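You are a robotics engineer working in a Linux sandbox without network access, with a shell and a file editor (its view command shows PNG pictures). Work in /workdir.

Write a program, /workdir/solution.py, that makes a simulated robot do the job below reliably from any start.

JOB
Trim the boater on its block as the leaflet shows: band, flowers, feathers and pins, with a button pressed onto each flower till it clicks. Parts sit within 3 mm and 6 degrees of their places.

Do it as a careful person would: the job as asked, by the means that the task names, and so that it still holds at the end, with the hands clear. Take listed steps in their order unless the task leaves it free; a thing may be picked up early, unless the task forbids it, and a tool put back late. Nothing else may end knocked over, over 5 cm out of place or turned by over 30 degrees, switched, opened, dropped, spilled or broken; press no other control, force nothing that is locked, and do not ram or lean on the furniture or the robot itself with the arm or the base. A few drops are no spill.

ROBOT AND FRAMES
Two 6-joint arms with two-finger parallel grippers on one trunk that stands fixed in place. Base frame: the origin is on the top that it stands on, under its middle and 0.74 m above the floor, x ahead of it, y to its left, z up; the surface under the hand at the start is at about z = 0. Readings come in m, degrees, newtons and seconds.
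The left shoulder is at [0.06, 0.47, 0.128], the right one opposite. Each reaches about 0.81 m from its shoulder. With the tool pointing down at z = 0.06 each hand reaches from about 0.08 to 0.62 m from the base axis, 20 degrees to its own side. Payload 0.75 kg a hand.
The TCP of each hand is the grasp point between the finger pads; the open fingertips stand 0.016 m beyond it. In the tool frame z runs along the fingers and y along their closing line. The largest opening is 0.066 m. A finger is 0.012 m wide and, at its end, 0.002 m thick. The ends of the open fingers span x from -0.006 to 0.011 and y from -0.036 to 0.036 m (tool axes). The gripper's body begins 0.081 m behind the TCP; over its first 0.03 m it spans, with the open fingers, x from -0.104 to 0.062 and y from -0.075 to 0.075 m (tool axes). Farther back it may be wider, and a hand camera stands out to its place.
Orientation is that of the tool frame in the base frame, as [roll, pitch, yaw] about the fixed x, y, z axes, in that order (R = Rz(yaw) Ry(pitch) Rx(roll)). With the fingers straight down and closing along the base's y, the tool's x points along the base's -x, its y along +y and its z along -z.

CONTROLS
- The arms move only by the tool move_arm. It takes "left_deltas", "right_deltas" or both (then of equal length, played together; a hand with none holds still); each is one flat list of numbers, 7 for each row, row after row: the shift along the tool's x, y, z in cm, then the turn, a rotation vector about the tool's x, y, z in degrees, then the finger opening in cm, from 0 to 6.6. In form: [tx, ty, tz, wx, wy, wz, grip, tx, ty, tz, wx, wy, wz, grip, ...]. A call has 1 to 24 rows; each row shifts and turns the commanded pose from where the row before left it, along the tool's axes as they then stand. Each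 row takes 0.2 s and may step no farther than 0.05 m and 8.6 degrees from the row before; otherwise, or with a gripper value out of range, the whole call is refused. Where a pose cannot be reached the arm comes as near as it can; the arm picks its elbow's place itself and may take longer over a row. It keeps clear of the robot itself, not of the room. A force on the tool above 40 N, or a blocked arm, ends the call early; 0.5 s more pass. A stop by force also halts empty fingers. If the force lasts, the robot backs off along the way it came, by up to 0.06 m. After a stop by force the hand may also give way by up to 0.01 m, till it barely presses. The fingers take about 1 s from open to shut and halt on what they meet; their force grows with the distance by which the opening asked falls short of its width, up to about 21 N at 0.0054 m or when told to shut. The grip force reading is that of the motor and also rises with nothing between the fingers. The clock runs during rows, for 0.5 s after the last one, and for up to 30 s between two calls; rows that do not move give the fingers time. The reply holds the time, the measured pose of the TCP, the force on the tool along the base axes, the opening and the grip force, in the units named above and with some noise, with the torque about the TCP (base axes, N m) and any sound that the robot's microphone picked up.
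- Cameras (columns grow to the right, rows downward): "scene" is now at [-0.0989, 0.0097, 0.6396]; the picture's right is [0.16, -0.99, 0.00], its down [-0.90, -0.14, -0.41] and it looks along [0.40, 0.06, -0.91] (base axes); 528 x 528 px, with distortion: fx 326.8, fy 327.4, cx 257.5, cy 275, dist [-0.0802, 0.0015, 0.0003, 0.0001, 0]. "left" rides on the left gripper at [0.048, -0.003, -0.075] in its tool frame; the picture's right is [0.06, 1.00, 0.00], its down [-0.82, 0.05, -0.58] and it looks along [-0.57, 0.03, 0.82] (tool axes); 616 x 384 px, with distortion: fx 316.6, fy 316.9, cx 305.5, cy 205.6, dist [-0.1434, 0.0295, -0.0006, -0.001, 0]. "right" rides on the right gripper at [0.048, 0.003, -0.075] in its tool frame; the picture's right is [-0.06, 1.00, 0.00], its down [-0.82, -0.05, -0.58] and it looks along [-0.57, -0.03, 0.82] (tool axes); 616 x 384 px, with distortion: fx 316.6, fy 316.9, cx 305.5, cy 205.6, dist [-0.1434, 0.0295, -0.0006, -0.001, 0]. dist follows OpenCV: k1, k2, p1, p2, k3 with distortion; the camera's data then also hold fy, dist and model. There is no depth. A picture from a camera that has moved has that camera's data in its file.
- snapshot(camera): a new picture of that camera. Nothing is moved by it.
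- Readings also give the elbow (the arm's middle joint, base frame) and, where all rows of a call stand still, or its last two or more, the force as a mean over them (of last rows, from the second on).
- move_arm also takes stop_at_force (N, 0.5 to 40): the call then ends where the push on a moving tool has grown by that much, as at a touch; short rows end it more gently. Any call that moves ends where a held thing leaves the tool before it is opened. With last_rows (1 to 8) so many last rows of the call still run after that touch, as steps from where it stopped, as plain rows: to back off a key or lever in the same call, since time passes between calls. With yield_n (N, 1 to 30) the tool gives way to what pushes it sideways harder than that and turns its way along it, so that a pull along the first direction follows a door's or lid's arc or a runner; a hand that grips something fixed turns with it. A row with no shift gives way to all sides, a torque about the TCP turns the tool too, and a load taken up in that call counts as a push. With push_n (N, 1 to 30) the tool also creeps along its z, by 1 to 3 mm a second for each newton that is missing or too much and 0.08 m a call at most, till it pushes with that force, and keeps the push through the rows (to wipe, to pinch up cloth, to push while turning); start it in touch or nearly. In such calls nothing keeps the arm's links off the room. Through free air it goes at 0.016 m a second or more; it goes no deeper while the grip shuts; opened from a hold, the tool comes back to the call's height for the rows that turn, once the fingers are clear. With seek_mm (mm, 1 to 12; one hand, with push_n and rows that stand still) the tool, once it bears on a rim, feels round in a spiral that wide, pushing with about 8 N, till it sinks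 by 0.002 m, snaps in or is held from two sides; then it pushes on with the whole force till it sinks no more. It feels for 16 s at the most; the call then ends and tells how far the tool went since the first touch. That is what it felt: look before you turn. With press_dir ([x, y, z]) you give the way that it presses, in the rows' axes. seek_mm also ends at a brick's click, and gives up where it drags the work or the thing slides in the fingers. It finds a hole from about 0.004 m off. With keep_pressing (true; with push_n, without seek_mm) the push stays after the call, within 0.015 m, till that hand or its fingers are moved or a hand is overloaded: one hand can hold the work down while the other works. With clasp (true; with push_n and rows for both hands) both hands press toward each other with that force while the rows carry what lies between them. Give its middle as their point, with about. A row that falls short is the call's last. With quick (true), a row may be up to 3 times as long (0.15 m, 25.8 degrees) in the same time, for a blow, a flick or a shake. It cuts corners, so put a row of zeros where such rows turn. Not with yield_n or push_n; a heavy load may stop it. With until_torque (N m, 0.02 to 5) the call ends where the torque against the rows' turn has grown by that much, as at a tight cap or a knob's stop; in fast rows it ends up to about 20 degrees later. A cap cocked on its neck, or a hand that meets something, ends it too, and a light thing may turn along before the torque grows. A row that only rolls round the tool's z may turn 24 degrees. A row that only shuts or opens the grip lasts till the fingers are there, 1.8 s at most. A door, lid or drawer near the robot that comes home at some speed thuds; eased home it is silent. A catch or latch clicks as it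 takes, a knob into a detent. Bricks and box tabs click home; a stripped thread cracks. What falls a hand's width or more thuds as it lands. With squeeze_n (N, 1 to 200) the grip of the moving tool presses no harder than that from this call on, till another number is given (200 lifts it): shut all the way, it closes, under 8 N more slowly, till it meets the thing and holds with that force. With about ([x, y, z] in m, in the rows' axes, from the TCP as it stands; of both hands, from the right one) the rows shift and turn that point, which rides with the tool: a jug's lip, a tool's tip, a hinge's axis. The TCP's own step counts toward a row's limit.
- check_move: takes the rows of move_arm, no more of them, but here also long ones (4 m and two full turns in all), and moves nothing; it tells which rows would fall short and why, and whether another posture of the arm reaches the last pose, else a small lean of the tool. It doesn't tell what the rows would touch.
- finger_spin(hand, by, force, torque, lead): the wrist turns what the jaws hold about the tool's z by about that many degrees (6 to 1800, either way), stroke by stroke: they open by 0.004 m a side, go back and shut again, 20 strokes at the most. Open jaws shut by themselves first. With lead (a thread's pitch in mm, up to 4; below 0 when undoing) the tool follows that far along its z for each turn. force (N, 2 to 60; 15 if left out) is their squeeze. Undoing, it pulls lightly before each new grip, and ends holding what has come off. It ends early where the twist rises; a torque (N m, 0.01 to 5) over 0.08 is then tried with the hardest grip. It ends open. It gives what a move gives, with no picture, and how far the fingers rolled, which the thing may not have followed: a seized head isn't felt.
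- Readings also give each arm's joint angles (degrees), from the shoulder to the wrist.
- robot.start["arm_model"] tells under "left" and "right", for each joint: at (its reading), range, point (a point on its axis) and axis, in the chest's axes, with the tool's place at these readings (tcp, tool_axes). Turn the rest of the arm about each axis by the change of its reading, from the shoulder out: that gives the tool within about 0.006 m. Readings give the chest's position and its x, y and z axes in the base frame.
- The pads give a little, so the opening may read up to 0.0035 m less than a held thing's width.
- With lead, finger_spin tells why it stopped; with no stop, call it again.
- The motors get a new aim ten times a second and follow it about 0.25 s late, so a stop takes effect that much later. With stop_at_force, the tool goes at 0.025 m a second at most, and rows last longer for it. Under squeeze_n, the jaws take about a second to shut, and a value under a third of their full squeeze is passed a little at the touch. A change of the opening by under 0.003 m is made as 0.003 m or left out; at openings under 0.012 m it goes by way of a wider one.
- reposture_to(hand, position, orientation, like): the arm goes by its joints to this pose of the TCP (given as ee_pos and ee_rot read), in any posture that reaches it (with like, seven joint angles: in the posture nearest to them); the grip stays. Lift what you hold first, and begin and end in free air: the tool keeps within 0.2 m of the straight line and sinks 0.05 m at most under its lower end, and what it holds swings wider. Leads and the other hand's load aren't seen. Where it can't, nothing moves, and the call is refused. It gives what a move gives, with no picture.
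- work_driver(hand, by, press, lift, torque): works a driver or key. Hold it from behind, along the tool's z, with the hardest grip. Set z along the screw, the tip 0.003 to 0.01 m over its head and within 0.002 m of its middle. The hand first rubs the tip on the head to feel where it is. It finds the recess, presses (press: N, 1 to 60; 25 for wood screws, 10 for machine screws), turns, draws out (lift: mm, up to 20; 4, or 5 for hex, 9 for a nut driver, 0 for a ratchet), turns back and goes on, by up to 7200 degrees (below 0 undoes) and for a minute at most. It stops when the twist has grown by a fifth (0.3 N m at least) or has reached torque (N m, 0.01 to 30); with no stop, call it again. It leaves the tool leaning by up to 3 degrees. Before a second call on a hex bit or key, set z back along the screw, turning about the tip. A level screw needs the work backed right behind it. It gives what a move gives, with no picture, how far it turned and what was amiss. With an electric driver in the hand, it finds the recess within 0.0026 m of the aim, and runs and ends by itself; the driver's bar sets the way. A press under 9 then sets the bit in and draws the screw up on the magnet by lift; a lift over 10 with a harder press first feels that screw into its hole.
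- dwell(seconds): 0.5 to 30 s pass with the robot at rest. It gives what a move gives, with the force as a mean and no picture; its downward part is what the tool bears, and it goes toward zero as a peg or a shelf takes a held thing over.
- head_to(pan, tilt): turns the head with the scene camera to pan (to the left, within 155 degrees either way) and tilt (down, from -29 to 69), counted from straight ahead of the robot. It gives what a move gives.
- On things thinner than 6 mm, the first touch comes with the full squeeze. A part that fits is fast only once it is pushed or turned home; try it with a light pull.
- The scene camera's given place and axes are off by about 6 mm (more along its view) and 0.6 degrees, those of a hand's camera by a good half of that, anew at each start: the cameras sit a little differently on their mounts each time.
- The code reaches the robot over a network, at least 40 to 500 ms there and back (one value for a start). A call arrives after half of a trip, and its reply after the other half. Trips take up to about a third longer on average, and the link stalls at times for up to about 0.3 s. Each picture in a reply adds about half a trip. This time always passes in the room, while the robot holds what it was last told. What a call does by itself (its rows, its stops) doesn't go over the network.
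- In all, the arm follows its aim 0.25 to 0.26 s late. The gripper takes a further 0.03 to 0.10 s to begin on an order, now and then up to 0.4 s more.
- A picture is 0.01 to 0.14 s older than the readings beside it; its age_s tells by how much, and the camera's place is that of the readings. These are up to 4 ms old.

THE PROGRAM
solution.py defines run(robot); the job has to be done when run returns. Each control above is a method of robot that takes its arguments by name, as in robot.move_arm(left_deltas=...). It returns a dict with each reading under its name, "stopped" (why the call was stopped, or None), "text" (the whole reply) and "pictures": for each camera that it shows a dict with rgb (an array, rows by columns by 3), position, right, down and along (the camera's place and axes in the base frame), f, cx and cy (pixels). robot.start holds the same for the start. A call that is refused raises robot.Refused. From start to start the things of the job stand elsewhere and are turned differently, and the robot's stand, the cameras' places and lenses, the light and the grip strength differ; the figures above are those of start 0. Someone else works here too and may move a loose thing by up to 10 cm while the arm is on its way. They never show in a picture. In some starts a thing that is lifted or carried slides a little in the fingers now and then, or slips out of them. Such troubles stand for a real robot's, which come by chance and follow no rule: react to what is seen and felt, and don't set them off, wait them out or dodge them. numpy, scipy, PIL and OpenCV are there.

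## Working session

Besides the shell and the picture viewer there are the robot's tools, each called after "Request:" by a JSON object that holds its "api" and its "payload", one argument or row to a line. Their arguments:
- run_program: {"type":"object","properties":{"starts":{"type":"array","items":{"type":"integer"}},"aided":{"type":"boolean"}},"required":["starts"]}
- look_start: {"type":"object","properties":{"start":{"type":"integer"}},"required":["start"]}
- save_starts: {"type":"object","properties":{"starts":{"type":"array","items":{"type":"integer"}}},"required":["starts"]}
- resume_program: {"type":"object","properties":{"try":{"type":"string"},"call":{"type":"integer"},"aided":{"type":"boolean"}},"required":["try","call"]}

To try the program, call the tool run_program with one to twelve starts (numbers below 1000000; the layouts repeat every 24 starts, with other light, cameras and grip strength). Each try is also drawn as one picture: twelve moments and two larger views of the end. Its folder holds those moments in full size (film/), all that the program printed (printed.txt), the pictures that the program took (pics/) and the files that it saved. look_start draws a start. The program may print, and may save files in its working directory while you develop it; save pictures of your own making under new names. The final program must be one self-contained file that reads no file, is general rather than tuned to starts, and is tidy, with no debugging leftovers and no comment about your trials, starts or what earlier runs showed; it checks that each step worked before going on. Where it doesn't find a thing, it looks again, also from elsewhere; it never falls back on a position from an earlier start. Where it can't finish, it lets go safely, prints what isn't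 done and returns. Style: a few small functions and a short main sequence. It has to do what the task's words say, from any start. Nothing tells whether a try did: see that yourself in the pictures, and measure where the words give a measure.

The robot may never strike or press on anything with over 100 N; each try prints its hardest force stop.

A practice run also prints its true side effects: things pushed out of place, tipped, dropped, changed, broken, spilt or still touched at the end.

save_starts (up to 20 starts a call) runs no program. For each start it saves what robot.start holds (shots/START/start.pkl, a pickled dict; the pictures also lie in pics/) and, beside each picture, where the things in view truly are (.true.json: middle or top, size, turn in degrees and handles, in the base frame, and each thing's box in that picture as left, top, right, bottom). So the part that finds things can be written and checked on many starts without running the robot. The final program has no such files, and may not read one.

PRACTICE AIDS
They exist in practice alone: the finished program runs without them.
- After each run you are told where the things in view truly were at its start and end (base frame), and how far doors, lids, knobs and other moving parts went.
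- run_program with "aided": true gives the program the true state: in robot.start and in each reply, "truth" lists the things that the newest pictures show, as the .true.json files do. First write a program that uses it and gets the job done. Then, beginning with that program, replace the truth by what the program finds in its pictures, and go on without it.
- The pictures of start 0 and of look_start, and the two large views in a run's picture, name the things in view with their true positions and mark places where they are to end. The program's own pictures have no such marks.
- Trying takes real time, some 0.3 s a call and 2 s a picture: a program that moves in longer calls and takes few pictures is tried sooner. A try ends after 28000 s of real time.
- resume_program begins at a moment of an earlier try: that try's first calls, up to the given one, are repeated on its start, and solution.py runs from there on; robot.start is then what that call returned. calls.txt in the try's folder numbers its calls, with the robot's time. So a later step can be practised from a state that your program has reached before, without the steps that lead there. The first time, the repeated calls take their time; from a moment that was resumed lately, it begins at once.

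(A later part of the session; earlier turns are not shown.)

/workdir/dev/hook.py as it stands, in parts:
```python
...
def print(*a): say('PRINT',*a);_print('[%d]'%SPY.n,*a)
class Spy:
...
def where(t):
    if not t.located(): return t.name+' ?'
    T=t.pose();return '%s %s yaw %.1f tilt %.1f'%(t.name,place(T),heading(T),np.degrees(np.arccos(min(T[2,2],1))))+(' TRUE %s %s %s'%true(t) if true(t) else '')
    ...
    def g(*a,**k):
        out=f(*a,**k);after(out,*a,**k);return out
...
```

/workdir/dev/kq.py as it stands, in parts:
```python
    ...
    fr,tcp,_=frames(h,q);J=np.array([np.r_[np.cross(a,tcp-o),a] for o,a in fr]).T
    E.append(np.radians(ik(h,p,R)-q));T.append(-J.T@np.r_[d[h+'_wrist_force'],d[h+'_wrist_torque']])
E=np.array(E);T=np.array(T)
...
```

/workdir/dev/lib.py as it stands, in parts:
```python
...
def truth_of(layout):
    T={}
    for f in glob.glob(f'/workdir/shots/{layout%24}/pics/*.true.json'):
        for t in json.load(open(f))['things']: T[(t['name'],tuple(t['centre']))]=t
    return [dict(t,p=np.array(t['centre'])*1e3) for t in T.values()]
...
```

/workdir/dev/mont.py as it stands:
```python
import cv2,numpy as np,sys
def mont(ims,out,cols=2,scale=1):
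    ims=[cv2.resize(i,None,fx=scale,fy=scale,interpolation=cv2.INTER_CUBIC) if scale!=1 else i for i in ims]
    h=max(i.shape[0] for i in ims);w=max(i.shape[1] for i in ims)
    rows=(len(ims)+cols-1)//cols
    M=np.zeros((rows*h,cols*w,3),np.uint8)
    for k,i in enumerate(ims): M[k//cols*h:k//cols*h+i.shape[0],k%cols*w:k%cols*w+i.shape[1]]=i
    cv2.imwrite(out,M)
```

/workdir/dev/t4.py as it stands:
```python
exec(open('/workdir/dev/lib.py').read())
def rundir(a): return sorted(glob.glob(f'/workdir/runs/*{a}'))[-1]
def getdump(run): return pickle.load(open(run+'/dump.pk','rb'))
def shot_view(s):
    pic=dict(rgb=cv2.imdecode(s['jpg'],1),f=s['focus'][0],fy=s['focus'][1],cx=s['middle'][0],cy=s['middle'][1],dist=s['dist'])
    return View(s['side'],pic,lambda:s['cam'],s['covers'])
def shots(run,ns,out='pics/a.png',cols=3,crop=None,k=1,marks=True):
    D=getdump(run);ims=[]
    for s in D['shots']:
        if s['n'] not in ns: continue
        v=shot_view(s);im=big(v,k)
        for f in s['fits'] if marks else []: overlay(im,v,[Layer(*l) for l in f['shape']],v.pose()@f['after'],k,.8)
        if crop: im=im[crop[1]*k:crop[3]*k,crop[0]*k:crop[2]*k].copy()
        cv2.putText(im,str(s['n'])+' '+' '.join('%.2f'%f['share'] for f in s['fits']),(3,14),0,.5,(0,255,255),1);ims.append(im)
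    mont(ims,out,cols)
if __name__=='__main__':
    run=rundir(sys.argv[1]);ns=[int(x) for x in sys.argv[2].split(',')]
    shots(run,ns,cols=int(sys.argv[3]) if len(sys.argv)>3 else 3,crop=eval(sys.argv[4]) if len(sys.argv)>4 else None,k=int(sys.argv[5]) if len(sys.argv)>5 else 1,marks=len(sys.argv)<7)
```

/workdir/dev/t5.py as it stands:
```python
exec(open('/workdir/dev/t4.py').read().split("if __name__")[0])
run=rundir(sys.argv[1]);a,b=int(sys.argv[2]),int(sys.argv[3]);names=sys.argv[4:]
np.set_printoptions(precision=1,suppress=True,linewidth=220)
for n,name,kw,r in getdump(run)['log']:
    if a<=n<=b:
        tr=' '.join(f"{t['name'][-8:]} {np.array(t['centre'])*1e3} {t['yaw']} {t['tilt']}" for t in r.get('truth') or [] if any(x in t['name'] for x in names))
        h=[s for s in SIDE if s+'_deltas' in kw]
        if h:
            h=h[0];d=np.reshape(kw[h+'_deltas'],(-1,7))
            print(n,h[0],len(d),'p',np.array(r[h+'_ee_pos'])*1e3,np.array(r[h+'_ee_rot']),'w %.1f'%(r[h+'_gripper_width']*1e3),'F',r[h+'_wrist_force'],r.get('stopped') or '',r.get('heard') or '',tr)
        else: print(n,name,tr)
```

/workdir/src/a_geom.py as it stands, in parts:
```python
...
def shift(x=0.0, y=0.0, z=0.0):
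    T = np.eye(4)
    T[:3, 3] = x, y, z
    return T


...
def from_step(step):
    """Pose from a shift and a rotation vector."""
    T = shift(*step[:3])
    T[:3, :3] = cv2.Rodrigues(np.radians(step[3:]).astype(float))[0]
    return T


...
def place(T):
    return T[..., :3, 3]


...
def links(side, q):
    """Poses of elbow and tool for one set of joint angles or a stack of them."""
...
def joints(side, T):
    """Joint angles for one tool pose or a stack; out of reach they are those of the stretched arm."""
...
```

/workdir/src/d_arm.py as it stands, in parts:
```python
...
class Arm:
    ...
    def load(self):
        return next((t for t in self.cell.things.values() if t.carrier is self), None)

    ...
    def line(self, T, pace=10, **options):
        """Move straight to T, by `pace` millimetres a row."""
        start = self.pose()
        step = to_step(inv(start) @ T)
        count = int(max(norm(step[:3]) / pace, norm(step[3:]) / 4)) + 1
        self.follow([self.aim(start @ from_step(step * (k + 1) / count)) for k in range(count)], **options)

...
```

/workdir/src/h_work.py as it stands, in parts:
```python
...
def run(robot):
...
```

```bash
cd /workdir; python3 dev/t5.py 019_start0 284 335 | cut -c1-150
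```

```text
284 snapshot 
285 r 4 p [192.6  51.3  84.2] [179.2   0.  -31.7] w 16.9 F [-0.4, -3.6, -0.5]   
286 r 3 p [192.3  51.8  76.7] [179.2   0.1 -31.5] w 16.9 F [-1.5, -6.0, 0.9]   
287 r 4 p [191.9  50.7  71.6] [178.9   0.  -31.3] w 16.9 F [0.9, 5.3, 3.7]   
288 r 3 p [192.4  51.1  71.3] [179.1  -0.1 -31.3] w 16.9 F [-1.8, -4.6, 1.3]   
289 snapshot 
290 r 4 p [192.9  51.8  69.7] [179.4   0.  -31.3] w 16.9 F [-0.2, 2.4, 3.3]   
291 r 4 p [193.8  51.6  65.8] [179.4   0.  -31.4] w 16.9 F [0.3, 2.4, 3.3]   
292 r 4 p [193.7  50.5  62.1] [179.3   0.  -31.4] w 16.9 F [0.8, 2.9, 2.9]   
293 r 3 p [193.5  49.3  59.2] [178.8  -0.2 -31.3] w 16.9 F [-3.2, -13.6, -0.4]   
294 r 3 p [192.4  50.9  59.2] [178.9   0.3 -31.4] w 16.9 F [-1.4, -2.3, 1.6]   
295 r 6 p [193.   52.9  58.7] [179.5   0.4 -31.4] w 16.9 F [-0.8, -1.2, 5.9]   
296 r 8 p [191.8  53.8  83.1] [179.4   0.2 -31.4] w 16.9 F [0.9, 1.4, -5.6]   
297 snapshot 
298 r 3 p [192.3  53.6  83.9] [179.6  -1.  -31.8] w 16.9 F [-1.1, -6.7, 0.7]   
299 r 3 p [192.4  53.9  86.9] [179.6  -1.  -31.8] w 16.9 F [0.6, -5.2, -1.1]   
300 snapshot 
301 r 4 p [192.9  53.   81.5] [179.4  -3.6 -31.8] w 16.9 F [-3.2, -13.1, -1.2]   
302 r 3 p [192.8  52.5  81.7] [179.3  -3.7 -31.8] w 16.9 F [-0.8, -4.9, -2.2]   
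303 r 6 p [193.   52.3  78.2] [179.3  -3.7 -31.8] w 16.9 F [1.6, 4.3, 1.6]   
304 r 7 p [193.   52.6  73.3] [179.5  -3.7 -31.8] w 16.9 F [0.9, 4.9, 3.4]   
305 r 7 p [193.   52.6  68. ] [179.6  -3.6 -31.8] w 16.9 F [1.4, 3.0, 2.4]   
306 r 6 p [192.1  51.7  83.6] [178.9  -3.8 -31.9] w 16.9 F [-1.2, -9.4, -3.7]   
307 snapshot 
308 r 4 p [190.6  54.9  81.5] [179.3  -8.3 -31.9] w 16.9 F [-4.1, -15.9, -3.0]   
309 r 3 p [190.9  55.2  84.4] [179.4  -8.3 -31.9] w 16.9 F [-1.9, -12.3, -3.3]   
310 snapshot 
311 r 4 p [191.8  54.6  79. ] [179.1  -8.8 -31.8] w 16.9 F [1.3, 2.1, 3.8]   
312 r 3 p [191.9  53.3  78.9] [178.8  -9.  -31.8] w 16.9 F [0.1, -4.0, -1.5]   
313 r 5 p [192.4  53.8  77.6] [179.   -9.  -31.8] w 16.9 F [-0.7, 5.3, 3.0]   
314 r 3 p [192.5  55.3  84.7] [178.9  -9.1 -32. ] w 16.9 F [-1.5, -3.6, 0.2]   
315 r 11 p [191.1  56.3 128.7] [179.1  -9.  -31.6] w 16.9 F [-2.7, -18.4, -4.5]   
316 r 7 p [191.1  52.2  91.3] [178.6  -9.3 -31.2] w 16.9 F [4.0, 20.1, 1.5]   
317 snapshot 
318 r 4 p [190.7  54.1  81. ] [178.9  -9.  -31.7] w 16.9 F [-3.4, -14.6, -2.0]   
319 r 3 p [192.7  54.3  75.9] [179.   -8.9 -31.8] w 16.9 F [-1.0, -7.6, 1.4]   
320 r 3 p [192.5  53.1  69.9] [178.6  -9.1 -32. ] w 16.9 F [-2.4, -11.8, -0.2]   
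321 r 4 p [191.1  53.8  64.8] [178.2  -9.1 -31.9] w 16.9 F [-2.5, -15.3, -1.3]   
322 snapshot 
323 r 4 p [191.3  54.9  63.8] [178.5  -9.  -32. ] w 16.9 F [0.0, -3.3, 1.4]   
324 r 3 p [190.4  53.5  59.8] [178.1  -9.1 -31.9] w 16.9 F [-2.2, -9.6, -1.2]   
325 r 3 p [190.4  53.5  59.7] [178.1  -9.2 -31.9] w 16.9 F [-1.1, -2.5, 1.3]   
326 r 3 p [190.8  54.   59.2] [178.3  -9.2 -31.9] w 16.9 F [0.5, 4.4, 2.3]   
327 r 3 p [191.2  53.7  58.2] [178.3  -9.4 -31.9] w 16.9 F [-0.5, -2.7, 1.8]   
328 r 5 p [191.1  53.9  56.6] [178.3  -9.4 -31.8] w 16.9 F [-0.2, 0.8, 3.7]   
329 r 6 p [191.4  53.4  51.8] [178.3  -9.5 -31.8] w 16.9 F [0.8, 5.1, 6.8]   
330 r 5 p [190.6  53.   48.7] [178.4  -9.7 -31.9] w 27.5 F [1.8, 9.5, 6.9]   
331 r 3 p [190.2  53.5  58.2] [178.3  -9.9 -32.1] w 27.9 F [-2.7, -9.3, -3.2]   
332 r 6 p [183.7  60.4 109.2] [178.3 -10.  -31.9] w 27.9 F [-3.0, -15.6, -3.0]   
333 snapshot 
334 r 7 p [191.4  51.8  93. ] [179.4   1.  -31.9] w 0.0 F [2.7, 11.0, -1.0]   
335 r 5 p [191.4  51.7  93.4] [179.4   1.  -31.9] w 0.0 F [2.9, 10.2, -1.2]   
```

```bash
cd /workdir; cat > dev/c1.py <<'E'
exec(open('/workdir/dev/t4.py').read().split("if __name__")[0])
def read(r,side):
    T=shift(*np.multiply(r[side+'_ee_pos'],1e3));T[:3,:3]=Rotation.from_euler('xyz',r[side+'_ee_rot'],degrees=True).as_matrix();return T
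def series(run,side):
    log=getdump(run)['log'];out=[];C=None;qp=None
    for n,name,kw,r in log:
        if C is None:
            st=pickle.load(open('/workdir/shots/%s/start.pkl'%run.split('start')[-1],'rb')) if os.path.exists('/workdir/shots/%s/start.pkl'%run.split('start')[-1]) else getdump(run)['start']
            C=read(st,side);qp=joints(side,C)
        if side+'_deltas' in kw:
            rows=[]
            for d in np.reshape(kw[side+'_deltas'],(-1,7)):
                C=C@from_step(np.r_[d[:3]*10,d[3:6]]);rows.append(joints(side,C))
            q=joints(side,read(r,side))
            out.append(dict(n=n,qc=rows[-1],rows=np.array(rows),q=q,dq=q-qp,F=np.array(r[side+'_wrist_force']),w=r[side+'_gripper_width']*1e3,t=r['time']));qp=q
            if r['stopped']: C=read(r,side)
    return out
if __name__=='__main__':
    np.set_printoptions(precision=2,suppress=True,linewidth=220,formatter={'float':lambda x:'%6.2f'%x})
    S=series(rundir(sys.argv[1]),sys.argv[2]);pc=None
    for s in S:
        if int(sys.argv[3])<=s['n']<=int(sys.argv[4]): print(s['n'],'%2d'%len(s['rows']),'dqc',s['qc']-pc if pc is not None else 0,'dq',s['dq'],'e',s['qc']-s['q'])
        pc=s['qc']
E
python3 dev/c1.py 019_start0 right 262 360
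```

```text
265 20 dqc [ 46.30  56.37 -19.78  -1.80 -35.33 -14.45] dq [ 47.42  56.24 -19.69  -2.38 -34.78 -13.68] e [  0.13   0.10  -0.24  -0.69   0.01   0.21]
267  6 dqc [ -1.59   2.82   5.30   0.80  -8.22  -0.65] dq [ -1.28   2.74   4.29   0.50  -8.28  -0.57] e [ -0.18   0.18   0.77  -0.39   0.07   0.13]
269  4 dqc [ -0.19   1.15   1.08   0.13  -1.87   0.49] dq [ -0.01   1.23   1.17   0.05  -1.87   0.21] e [ -0.36   0.11   0.67  -0.30   0.07   0.41]
270  3 dqc [ -0.18   0.63   0.35   0.08  -1.15   0.15] dq [ -0.23   0.54   0.15   0.03  -1.01   0.43] e [ -0.30   0.21   0.88  -0.25  -0.07   0.13]
271  4 dqc [  0.00   0.39   0.24   0.15  -0.40  -0.13] dq [ -0.02   0.12   0.53   0.24  -0.57  -0.17] e [ -0.28   0.48   0.59  -0.33   0.10   0.17]
272  3 dqc [  0.00   0.23   0.14  -0.02  -0.51   0.01] dq [ -0.05   0.30   0.12   0.01  -0.42  -0.07] e [ -0.23   0.41   0.60  -0.37   0.01   0.24]
273  3 dqc [  0.00   0.19   0.11   0.08  -0.41  -0.07] dq [  0.01   0.33   0.09   0.04  -0.20  -0.02] e [ -0.24   0.27   0.62  -0.32  -0.20   0.20]
274  3 dqc [  0.00  -0.01   0.00   0.03  -0.23  -0.03] dq [ -0.02   0.12   0.02   0.07  -0.01   0.04] e [ -0.22   0.15   0.61  -0.36  -0.42   0.13]
275  3 dqc [ -0.00  -0.01   0.00  -0.00  -0.31  -0.00] dq [ -0.06  -0.00   0.02   0.04  -0.12   0.01] e [ -0.16   0.14   0.58  -0.41  -0.61   0.12]
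276  3 dqc [  0.00  -0.01   0.00   0.09  -0.24  -0.08] dq [  0.00   0.00   0.00   0.00   0.00   0.00] e [ -0.16   0.13   0.58  -0.32  -0.85   0.04]
277  5 dqc [  0.00   0.00   0.00   0.00   0.00   0.00] dq [ -0.72  -0.02  -0.03   0.03  -0.57  -0.36] e [  0.56   0.15   0.62  -0.36  -0.29   0.40]
278  3 dqc [ -0.73  -2.37  -1.37   0.02   1.28  -0.35] dq [  0.01  -0.67  -1.07   0.08   0.93  -0.10] e [ -0.18  -1.54   0.32  -0.42   0.06   0.15]
279  7 dqc [ -0.04  -5.12  -5.06   0.02   9.36  -0.05] dq [ -0.05  -5.28  -4.58  -0.00   8.86   0.05] e [ -0.17  -1.38  -0.17  -0.39   0.57   0.05]
281  8 dqc [ -0.00  -3.72  -8.01  -0.05  11.73   0.15] dq [  0.04  -4.23  -7.73  -0.12  11.86   0.38] e [ -0.21  -0.87  -0.45  -0.33   0.44  -0.18]
282 19 dqc [ 39.64  32.83 -50.02  -0.42  21.16 -52.68] dq [ 39.31  31.75 -50.51  -1.16  21.50 -52.81] e [  0.11   0.21   0.04   0.41   0.10  -0.05]
283  7 dqc [  0.17  -2.08  12.60   1.06 -11.34   0.42] dq [  0.19   0.00  11.24   0.77 -10.75   0.07] e [  0.09  -1.87   1.40   0.70  -0.50   0.30]
285  4 dqc [  0.58   1.01   1.61  -1.51  -1.87   0.57] dq [  0.64   0.01   1.45  -1.38  -1.57   0.84] e [  0.03  -0.87   1.56   0.57  -0.80   0.04]
286  3 dqc [ -0.09   0.86   0.70   0.11  -0.94  -0.47] dq [  0.01   0.31   0.88   0.09  -1.22  -0.21] e [ -0.07  -0.32   1.39   0.59  -0.52  -0.22]
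287  4 dqc [ -0.00   0.09   0.41  -0.21  -0.44   0.05] dq [  0.02   0.16   0.69  -0.01  -0.54  -0.19] e [ -0.08  -0.39   1.11   0.39  -0.43   0.01]
288  3 dqc [ -0.00   0.03   0.13  -0.20  -0.36   0.05] dq [  0.02  -0.00   0.06  -0.15  -0.22   0.04] e [ -0.10  -0.36   1.18   0.34  -0.56   0.02]
290  4 dqc [ -0.00   0.15   0.56  -0.08  -0.78   0.05] dq [ -0.04  -0.02   0.34   0.01  -0.64  -0.04] e [ -0.06  -0.18   1.40   0.26  -0.71   0.11]
291  4 dqc [  0.00   0.13   0.45  -0.01  -0.44   0.02] dq [ -0.10   0.16   0.46   0.00  -0.62   0.00] e [  0.03  -0.22   1.40   0.25  -0.53   0.13]
292  4 dqc [  0.00   0.12   0.40   0.30  -0.37  -0.03] dq [ -0.03  -0.04   0.79   0.03  -0.65  -0.04] e [  0.06  -0.06   1.01   0.52  -0.25   0.13]
293  3 dqc [  0.00  -0.01   0.00   0.34  -0.09  -0.05] dq [  0.01   0.30   0.03  -0.05   0.21  -0.08] e [  0.06  -0.36   0.98   0.91  -0.55   0.16]
294  3 dqc [  0.00  -0.01   0.00   0.26  -0.39  -0.05] dq [ -0.01   0.11  -0.20   0.46  -0.15   0.01] e [  0.07  -0.48   1.18   0.71  -0.79   0.10]
295  6 dqc [  0.00   0.29   0.73  -0.00  -1.00   0.03] dq [  0.02   0.02   0.06  -0.08  -0.68   0.03] e [  0.05  -0.21   1.85   0.79  -1.11   0.10]
296  8 dqc [  0.14  -2.46  -4.96  -0.56   5.44   0.31] dq [  0.21  -0.59  -3.62  -0.17   4.37   0.26] e [ -0.02  -2.07   0.51   0.40  -0.03   0.14]
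298  3 dqc [  0.33   2.03  -0.05  -1.30   0.14   0.92] dq [  0.39   0.12  -0.37  -1.20   0.42   0.90] e [ -0.07  -0.16   0.83   0.30  -0.32   0.16]
299  3 dqc [  0.05  -0.62  -0.31   0.06   0.28   0.02] dq [ -0.00   0.01  -0.60   0.00   0.58  -0.01] e [ -0.02  -0.79   1.11   0.36  -0.62   0.19]
301  4 dqc [  0.86   1.53  -0.79  -2.33   0.74   1.09] dq [  0.81   0.92  -0.56  -2.39   0.69   1.01] e [  0.03  -0.17   0.88   0.42  -0.57   0.28]
302  3 dqc [ -0.05  -0.61  -0.37  -0.06   0.54  -0.09] dq [  0.02  -0.02   0.01  -0.06   0.14   0.03] e [ -0.04  -0.76   0.50   0.42  -0.18   0.16]
303  6 dqc [  0.02   0.13   1.65  -0.07  -1.09   0.11] dq [ -0.03   0.05   0.57  -0.00  -0.63   0.01] e [  0.01  -0.67   1.58   0.36  -0.64   0.26]
304  7 dqc [ -0.00   0.18   0.84  -0.01  -1.01   0.09] dq [  0.03   0.05   0.85  -0.07  -1.09   0.09] e [ -0.02  -0.54   1.56   0.42  -0.56   0.26]
305  7 dqc [ -0.00   0.20   0.79   0.02  -0.99   0.09] dq [ -0.02   0.06   0.90   0.06  -1.09   0.03] e [ -0.01  -0.40   1.45   0.39  -0.46   0.32]
306  6 dqc [  0.03  -0.17  -4.43   0.22   4.32  -0.45] dq [  0.06  -0.06  -2.87   0.06   3.66  -0.01] e [ -0.03  -0.51  -0.11   0.55   0.20  -0.12]
308  4 dqc [  1.63   2.51  -2.70  -4.26   2.05   1.86] dq [  1.80   2.08  -3.11  -4.27   2.36   1.87] e [ -0.20  -0.07   0.30   0.56  -0.11  -0.13]
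309  3 dqc [  0.17  -0.44  -0.40  -0.11   0.31   0.12] dq [ -0.01  -0.05  -0.47  -0.04   0.42  -0.08] e [ -0.02  -0.47   0.37   0.48  -0.22   0.07]
311  4 dqc [  0.09   0.82   1.22  -0.52  -0.59   0.14] dq [  0.03   0.46   0.24  -0.36  -0.24   0.03] e [  0.04  -0.10   1.34   0.32  -0.57   0.18]
312  3 dqc [ -0.07  -0.41  -0.69   0.12   0.57  -0.19] dq [ -0.01  -0.01   0.05  -0.08   0.30   0.00] e [ -0.02  -0.51   0.60   0.53  -0.30  -0.01]
313  5 dqc [ -0.01   0.12   0.96  -0.08  -0.71   0.17] dq [ -0.02   0.01   0.23  -0.07  -0.43   0.02] e [ -0.02  -0.39   1.33   0.52  -0.59   0.14]
314  3 dqc [  0.08   0.09  -2.65  -0.04   2.14  -0.36] dq [  0.04   0.51  -2.29  -0.04   1.92  -0.02] e [  0.03  -0.81   0.96   0.53  -0.38  -0.20]
315 11 dqc [ -0.00   0.58  -8.74  -0.17   8.03  -1.53] dq [  0.16   0.44  -9.25  -0.12   8.46  -1.49] e [ -0.13  -0.67   1.48   0.48  -0.81  -0.24]
316  7 dqc [  0.01  -2.30   8.86   0.31  -7.02   1.16] dq [ -0.03  -1.32   9.64  -0.01  -7.72   0.76] e [ -0.09  -1.65   0.70   0.81  -0.10   0.16]
318  4 dqc [ -0.03   1.91   1.21   0.23  -1.98   0.79] dq [  0.00   0.37   1.24   0.22  -1.92   0.72] e [ -0.13  -0.11   0.67   0.82  -0.16   0.23]
319  3 dqc [ -0.04   0.33   0.77  -0.10  -0.95   0.21] dq [ -0.22   0.16   0.66   0.05  -0.96  -0.01] e [  0.05   0.05   0.78   0.67  -0.15   0.45]
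320  3 dqc [  0.26   0.22   0.50  -0.17  -0.42   0.30] dq [  0.01   0.29   0.64  -0.03  -0.45   0.34] e [  0.31  -0.01   0.64   0.52  -0.13   0.41]
321  4 dqc [  0.00   0.08   0.47   0.46  -0.71   0.09] dq [  0.11   0.65  -0.23   0.15  -0.05   0.06] e [  0.20  -0.58   1.33   0.83  -0.79   0.43]
323  4 dqc [ -0.00   0.09   0.43  -0.09  -0.43   0.08] dq [  0.00   0.05   0.09  -0.01  -0.43   0.12] e [  0.20  -0.54   1.67   0.75  -0.79   0.39]
324  3 dqc [ -0.00   0.07   0.36  -0.10  -0.08   0.02] dq [  0.05   0.08   0.63   0.05  -0.31   0.05] e [  0.15  -0.55   1.40   0.60  -0.56   0.36]
325  3 dqc [ -0.00   0.03   0.15  -0.32  -0.19   0.05] dq [  0.03   0.04  -0.05  -0.09   0.05   0.04] e [  0.11  -0.56   1.59   0.38  -0.80   0.38]
326  3 dqc [ -0.00   0.03   0.14  -0.24  -0.18   0.05] dq [ -0.00  -0.01   0.11  -0.07  -0.28   0.01] e [  0.12  -0.52   1.63   0.21  -0.69   0.42]
327  3 dqc [ -0.00   0.01   0.07  -0.13   0.06   0.01] dq [  0.02   0.05   0.13  -0.19  -0.09   0.06] e [  0.10  -0.55   1.57   0.27  -0.54   0.37]
328  5 dqc [ -0.00   0.16   0.60  -0.00  -0.77   0.13] dq [  0.02   0.10   0.13  -0.01  -0.23  -0.05] e [  0.08  -0.49   2.05   0.27  -1.07   0.55]
329  6 dqc [ -0.01   0.18   0.57  -0.01  -0.74   0.13] dq [ -0.01   0.10   0.75  -0.10  -0.81   0.12] e [  0.08  -0.41   1.86   0.36  -1.00   0.56]
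330  5 dqc [  0.00   0.00   0.00   0.00   0.00   0.00] dq [  0.15  -0.03   0.68  -0.21  -0.62   0.36] e [ -0.07  -0.38   1.19   0.57  -0.38   0.20]
331  3 dqc [  0.35  -0.61  -2.07  -0.26   1.83  -0.04] dq [  0.10  -0.05  -1.71  -0.11   1.95   0.04] e [  0.18  -0.94   0.83   0.41  -0.51   0.12]
332  6 dqc [  0.82   1.70 -11.84  -0.21  10.66  -0.93] dq [  0.82   1.55 -12.64  -0.15  11.10  -1.06] e [  0.18  -0.79   1.62   0.36  -0.95   0.26]
334  7 dqc [ -4.87  -8.71  16.26  10.37 -13.65  -3.94] dq [ -4.58  -7.63  16.56   9.88 -13.90  -3.78] e [ -0.11  -1.86   1.32   0.85  -0.69   0.09]
335  5 dqc [ -0.00   0.00   0.00   0.00   0.00  -0.00] dq [ -0.00  -0.04  -0.01  -0.00   0.05  -0.00] e [ -0.10  -1.83   1.33   0.85  -0.74   0.09]
337  4 dqc [ -0.10   1.50   1.60   0.24  -2.40  -0.25] dq [ -0.08  -0.04   1.77   0.38  -2.89  -0.15] e [ -0.12  -0.28   1.16   0.71  -0.25  -0.00]
338  3 dqc [ -0.02   0.66   0.45  -0.22  -0.30  -0.09] dq [ -0.03   0.39   0.52  -0.01  -0.28  -0.05] e [ -0.12  -0.02   1.10   0.50  -0.27  -0.05]
339  4 dqc [  0.00   0.13   0.57  -0.16  -0.75   0.02] dq [ -0.01   0.20   0.24  -0.03  -0.53  -0.02] e [ -0.11  -0.08   1.43   0.37  -0.48  -0.00]
340  3 dqc [  0.00   0.09   0.36  -0.08  -0.32   0.01] dq [ -0.04   0.02   0.82  -0.06  -0.72  -0.05] e [ -0.07  -0.02   0.97   0.36  -0.09   0.06]
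341  3 dqc [ -0.00   0.03   0.11   0.12  -0.24  -0.02] dq [ -0.01   0.10  -0.08  -0.16   0.14   0.01] e [ -0.06  -0.08   1.16   0.64  -0.46   0.03]
342  3 dqc [ -0.00   0.01   0.05   0.36  -0.22  -0.04] dq [ -0.02   0.33  -0.02   0.51  -0.05  -0.11] e [ -0.03  -0.41   1.23   0.49  -0.64   0.10]
343  3 dqc [  0.00  -0.01   0.00  -0.20  -0.19   0.03] dq [ -0.01  -0.05   0.10  -0.13  -0.12   0.01] e [ -0.03  -0.37   1.13   0.41  -0.71   0.12]
344  3 dqc [  0.00  -0.01   0.00  -0.02  -0.18   0.00] dq [ -0.01  -0.01   0.07  -0.12  -0.44   0.01] e [ -0.02  -0.37   1.06   0.51  -0.45   0.11]
345  3 dqc [  0.15   0.05   0.45  -0.18  -0.01   0.17] dq [  0.08   0.02  -0.04  -0.19   0.08   0.01] e [  0.05  -0.34   1.56   0.53  -0.55   0.27]
346  3 dqc [  0.01   0.07   0.29   0.10  -0.01   0.05] dq [ -0.02  -0.12   0.22   0.03  -0.00  -0.03] e [  0.09  -0.16   1.64   0.59  -0.56   0.35]
347  3 dqc [  0.02   0.45   0.27   0.06  -0.02   0.06] dq [  0.02  -0.09   0.19  -0.03  -0.20   0.32] e [  0.08   0.39   1.72   0.68  -0.38   0.09]
348  3 dqc [  0.01   0.76  -0.09   0.09   0.05  -0.10] dq [ -0.01   0.01   0.00   0.00  -0.01  -0.01] e [  0.11   1.13   1.63   0.77  -0.31   0.00]
349  3 dqc [  0.02   0.72  -0.06   0.08   0.05  -0.08] dq [ -0.03   0.08  -0.13   0.10   0.02  -0.05] e [  0.16   1.77   1.70   0.75  -0.28  -0.03]
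350  3 dqc [  0.03   0.45   0.29  -0.02   0.05   0.00] dq [  0.02   0.25  -0.44  -0.07   0.31   0.03] e [  0.17   1.97   2.43   0.81  -0.55  -0.06]
351  3 dqc [  0.02  -0.36   0.99   0.10  -0.13  -0.00] dq [ -0.03  -0.05   0.12   0.10  -0.09  -0.05] e [  0.22   1.67   3.31   0.81  -0.59  -0.02]
352  3 dqc [  0.01   0.01   0.35  -0.05  -0.06   0.00] dq [  0.03  -0.39   0.82  -0.09  -0.72   0.13] e [  0.20   2.06   2.84   0.84   0.07  -0.15]
353 11 dqc [ -0.06  -4.73  -8.40  -0.37   6.55   0.22] dq [  0.27  -0.70  -6.41  -0.14   7.05   0.24] e [ -0.13  -1.96   0.86   0.62  -0.43  -0.18]
354  7 dqc [  0.27   2.35 -10.44  -0.15   9.33   0.21] dq [  0.18   0.67 -10.14  -0.02   9.06  -0.02] e [ -0.04  -0.28   0.56   0.49  -0.17   0.05]
355 14 dqc [-25.59 -39.90  60.88   0.56 -20.82   5.20] dq [-25.75 -39.66  60.91   1.16 -20.86   4.71] e [  0.12  -0.53   0.53  -0.11  -0.12   0.54]
356  7 dqc [  0.45   6.27   6.85  -0.90 -11.30   0.29] dq [  0.19   5.31   6.57  -0.82 -11.18   0.10] e [  0.39   0.43   0.82  -0.19  -0.24   0.73]
358  6 dqc [  0.17   4.09   4.28   0.15  -8.56  -2.20] dq [  0.33   4.16   3.94  -0.05  -8.44  -1.53] e [  0.23   0.36   1.16   0.01  -0.37   0.06]
360  4 dqc [ -0.41   1.16   1.22   0.29  -2.26  -2.42] dq [ -0.18   1.30   1.37   0.25  -2.47  -2.39] e [ -0.01   0.22   1.01   0.05  -0.16   0.03]
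```

```bash
cd /workdir; cat > dev/c2.py <<'E'
exec(open('/workdir/dev/c1.py').read().split("if __name__")[0])
import matplotlib; matplotlib.use('Agg'); import matplotlib.pyplot as plt
run=rundir(sys.argv[1]);side=sys.argv[2];log={n:r for n,_,_,r in getdump(run)['log']}
print(log[300+1].keys())
S=series(run,side)
def jac(side,q):
    T=links(side,q)[1];J=np.zeros((6,6))
    for j in range(6):
        U=links(side,q+1e-3*np.eye(6)[j])[1];J[:3,j]=place(U-T)/1e3;J[3:,j]=Rotation.from_matrix(U[:3,:3]@T[:3,:3].T).as_rotvec()
    return J/np.radians(1e-3)
E=np.array([s['qc']-s['q'] for s in S]);D=np.array([s['dq'] for s in S]);N=np.array([s['n'] for s in S])
TAU=np.array([jac(side,s['q']).T@np.r_[s['F'],log[s['n']][side+'_wrist_torque']] for s in S])
fig,ax=plt.subplots(6,2,figsize=(16,14))
for j in range(6):
    c=np.where(D[:,j]>.25,'r',np.where(D[:,j]<-.25,'b','0.6'))
    ax[j,0].scatter(np.arange(len(N)),E[:,j],c=c,s=8);ax[j,1].scatter(np.arange(len(N)),TAU[:,j],c=c,s=8);ax[j,0].grid();ax[j,1].grid()
plt.tight_layout();plt.savefig('pics/a.png',dpi=90)
E
python3 dev/c2.py 019_start0 right
```

```text
Traceback (most recent call last):
  File "/workdir/dev/c2.py", line 1, in <module>
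    exec(open('/workdir/dev/c1.py').read().split("if __name__")[0])
    ~~~~^^^^^^^^^^^^^^^^^^^^^^^^^^^^^^^^^^^^^^^^^^^^^^^^^^^^^^^^^^^
  File "<string>", line 1
    exec(open('/workdir/dev/t4.py').read().split("
                                                 ^
SyntaxError: unterminated string literal (detected at line 1)
```

```bash
cd /workdir; sed -i '1s/.*/exec(open("\/workdir\/dev\/t4.py").read().split("if __"+"name__")[0])/' dev/c1.py; python3 dev/c2.py 019_start0 right
```

```text
Traceback (most recent call last):
  File "/workdir/dev/c2.py", line 2, in <module>
    import matplotlib; matplotlib.use('Agg'); import matplotlib.pyplot as plt
    ^^^^^^^^^^^^^^^^^
ModuleNotFoundError: No module named 'matplotlib'
```

```bash
cd /workdir; cat > dev/plot.py <<'E'
def panel(x,y,c=None,w=760,h=220,title='',line=False):
    x,y=np.asarray(x,float),np.asarray(y,float);im=np.full((h,w,3),255,np.uint8)
    x0,x1,y0,y1=x.min(),x.max()+1e-9,*np.percentile(y,[0.5,99.5]);y0,y1=y0-.1*(y1-y0)-1e-9,y1+.1*(y1-y0)+1e-9
    X=lambda v:int(40+(v-x0)/(x1-x0)*(w-50));Y=lambda v:int(h-14-(v-y0)/(y1-y0)*(h-20))
    def ticks(a,b):
        s=10**np.floor(np.log10((b-a)/4));s*=[k for k in (1,2,5,10) if (b-a)/(s*k)<9][0];return np.arange(np.ceil(a/s)*s,b,s)
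    for t in ticks(y0,y1): cv2.line(im,(40,Y(t)),(w,Y(t)),(220,220,220) if abs(t)>1e-9 else (120,120,120));cv2.putText(im,'%g'%round(t,3),(0,Y(t)+4),0,.35,(0,0,0))
    for t in ticks(x0,x1): cv2.line(im,(X(t),0),(X(t),h-14),(230,230,230));cv2.putText(im,'%g'%round(t,3),(X(t)-8,h-2),0,.35,(0,0,0))
    for k,(a,b) in enumerate(zip(x,y)): cv2.circle(im,(X(a),Y(b)),2,tuple(int(v) for v in c[k]) if c is not None else (0,0,0),-1)
    cv2.putText(im,title,(45,12),0,.45,(0,100,0));return im
E
python3 - <<'E'
import re
s=open('/workdir/dev/c2.py').read()
s=s.replace("import matplotlib; matplotlib.use('Agg'); import matplotlib.pyplot as plt","exec(open('/workdir/dev/plot.py').read())")
s=s[:s.index('fig,ax')]+'''
if __name__=='__main__':
    rows=[]
    for j in range(6):
        c=np.where(D[:,j,None]>.25,(0,0,255),np.where(D[:,j,None]<-.25,(255,0,0),(170,170,170)))
        rows.append(np.hstack([panel(np.arange(len(N)),E[:,j],c,title='e%d'%(j+1),h=180),panel(np.arange(len(N)),TAU[:,j],c,title='tau',h=180)]))
    cv2.imwrite('pics/a.png',np.vstack(rows))
'''
open('/workdir/dev/c2.py','w').write(s)
E
python3 dev/c2.py 019_start0 right
```

```text
dict_keys(['stopped', 'time', 'left_ee_pos', 'left_ee_rot', 'left_wrist_force', 'left_mean force', 'left_wrist_torque', 'left_gripper_width', 'left_grip_force', 'left_joint angles', 'left_elbow', 'right_ee_pos', 'right_ee_rot', 'right_wrist_force', 'right_mean force', 'right_wrist_torque', 'right_gripper_width', 'right_grip_force', 'right_joint angles', 'right_elbow', "right joints allow a turn about the tool's z of", 'chest position', 'chest axes', 'head pan, tilt', 'truth'])
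```

View /workdir/pics/a.png

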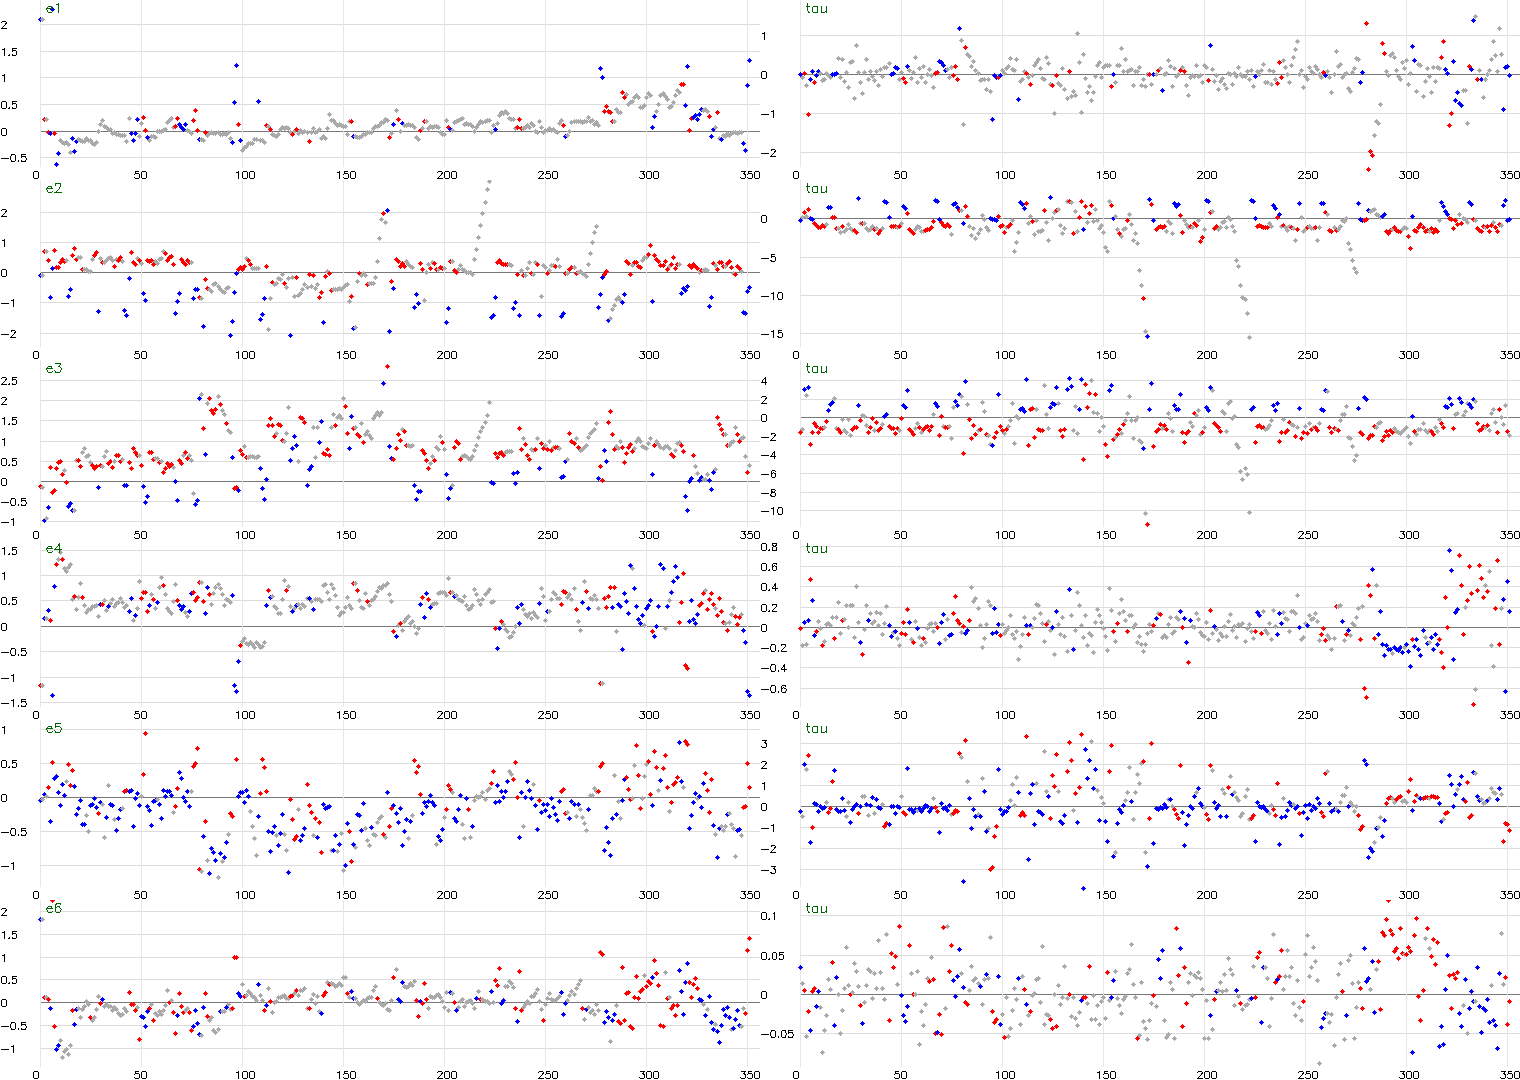

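```bash
cd /workdir; python3 dev/t4.py 019_start0 603,618,630,690 2 "(150,20,500,290)" 2; python3 dev/t5.py 019_start0 596 693 green band| cut -c1-190 | grep -i snapshot
```

```text
598 snapshot hat band [292.  14.  38.] -92.0 0  feather [269. -75. 149.] -1.0 1
603 snapshot hat band [292.  14.  38.] -92.0 0  feather [265. -76. 124.] 1.0 3
613 snapshot hat band [292.  15.  38.] -92.0 0  feather [269. -71. 139.] 4.0 2
618 snapshot hat band [292.  15.  38.] -92.0 0  feather [273. -74. 121.] 4.0 3
630 snapshot hat band [292.  15.  38.] -92.0 0  feather [269. -69.  93.] 6.0 4
634 snapshot hat band [292.  15.  38.] -92.0 0  feather [269. -69.  93.] 6.0 4
636 snapshot hat band [292.  15.  38.] -92.0 0  feather [269. -69.  93.] 6.0 4
646 snapshot hat band [292.  15.  38.] -92.0 0  feather [269. -69.  93.] 6.0 4
651 snapshot hat band [292.  15.  38.] -92.0 0  feather [269. -69.  93.] 6.0 4
654 snapshot hat band [292.  15.  38.] -92.0 0  feather [269. -69.  93.] 6.0 4
656 snapshot hat band [292.  15.  38.] -92.0 0  feather [269. -69.  93.] 6.0 4
674 snapshot hat band [292.  15.  38.] -92.0 0  feather [269. -69.  93.] 6.0 4
679 snapshot hat band [292.  15.  38.] -92.0 0  feather [269. -69.  93.] 6.0 4
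690 snapshot hat band [292.  15.  38.] -92.0 0  feather [269. -69.  93.] 7.0 5
693 snapshot hat band [292.  15.  38.] -92.0 0  feather [269. -69.  93.] 7.0 5
```

View /workdir/pics/a.png

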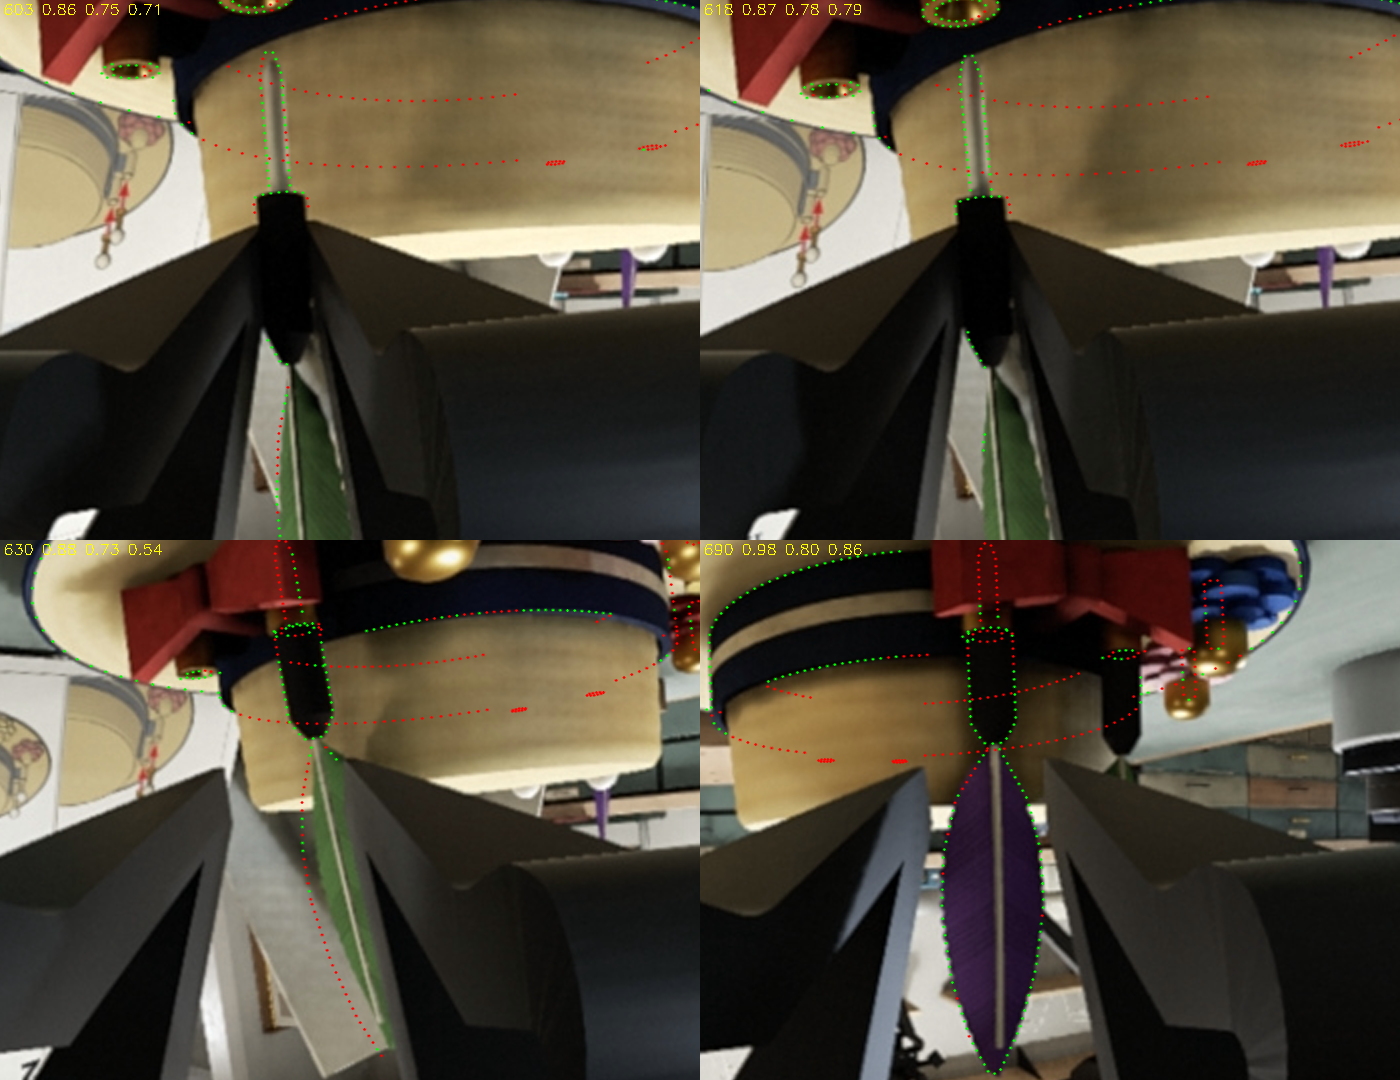

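```bash
cd /workdir; python3 dev/t4.py 019_start0 562,564,572,578,646,651 3 "(190,0,440,300)" 2; python3 - <<'E'
exec(open('/workdir/dev/lib.py').read())
for l in range(24):
    T=truth_of(l);g=lambda n:[t for t in T if n in t['name']]
    h=g('holder');b=g('boater');gf=g('green f')
    print(l,h and (h[0]['p'][:2],h[0]['yaw']),b and (b[0]['p'][:2],b[0]['yaw']),gf and gf[0]['yaw'])
E
```

```text
0 (array([359., 316.]), -83.0) (array([292.,  20.]), -90.0) -83.0
1 (array([369., 265.]), -89.0) (array([292., -30.]), -90.0) -89.0
2 (array([369., 297.]), -90.0) (array([292., -30.]), -90.0) -90.0
3 (array([380., 263.]), -92.0) (array([292., -30.]), -90.0) -92.0
4 (array([422., 405.]), -97.0) (array([342., 120.]), -90.0) -97.0
5 [] (array([292., -30.]), -90.0) -92.0
6 (array([404., 317.]), -104.0) (array([342., -30.]), -90.0) -104.0
7 (array([394., 359.]), -86.0) (array([342.,  20.]), -90.0) -86.0
8 (array([432., 404.]), -91.0) (array([342.,  70.]), -90.0) -91.0
9 (array([401., 296.]), -69.0) (array([342., -30.]), -90.0) -69.0
10 (array([430., 310.]), -90.0) (array([342.,  20.]), -90.0) -90.0
11 [] (array([292., -30.]), -90.0) -89.0
12 (array([412., 247.]), -90.0) (array([342., -30.]), -90.0) -90.0
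13 (array([360., 233.]), -86.0) (array([292., -30.]), -90.0) -86.0
14 (array([402., 359.]), -72.0) (array([342.,  20.]), -90.0) -72.0
15 (array([424., 290.]), -89.0) (array([342.,  20.]), -90.0) -89.0
16 (array([420., 310.]), -90.0) (array([342.,  20.]), -90.0) -90.0
17 (array([423., 294.]), -84.0) (array([342.,  20.]), -90.0) -84.0
18 (array([430., 310.]), -90.0) (array([342.,  20.]), -90.0) -90.0
19 (array([431., 311.]), -90.0) (array([342.,  20.]), -90.0) -90.0
20 (array([424., 301.]), -89.0) (array([342.,  20.]), -90.0) -89.0
21 (array([386., 344.]), -83.0) (array([342.,  20.]), -90.0) -83.0
22 (array([380., 260.]), -90.0) (array([292., -30.]), -90.0) -90.0
23 (array([380., 241.]), -88.0) (array([292., -30.]), -90.0) -88.0
```

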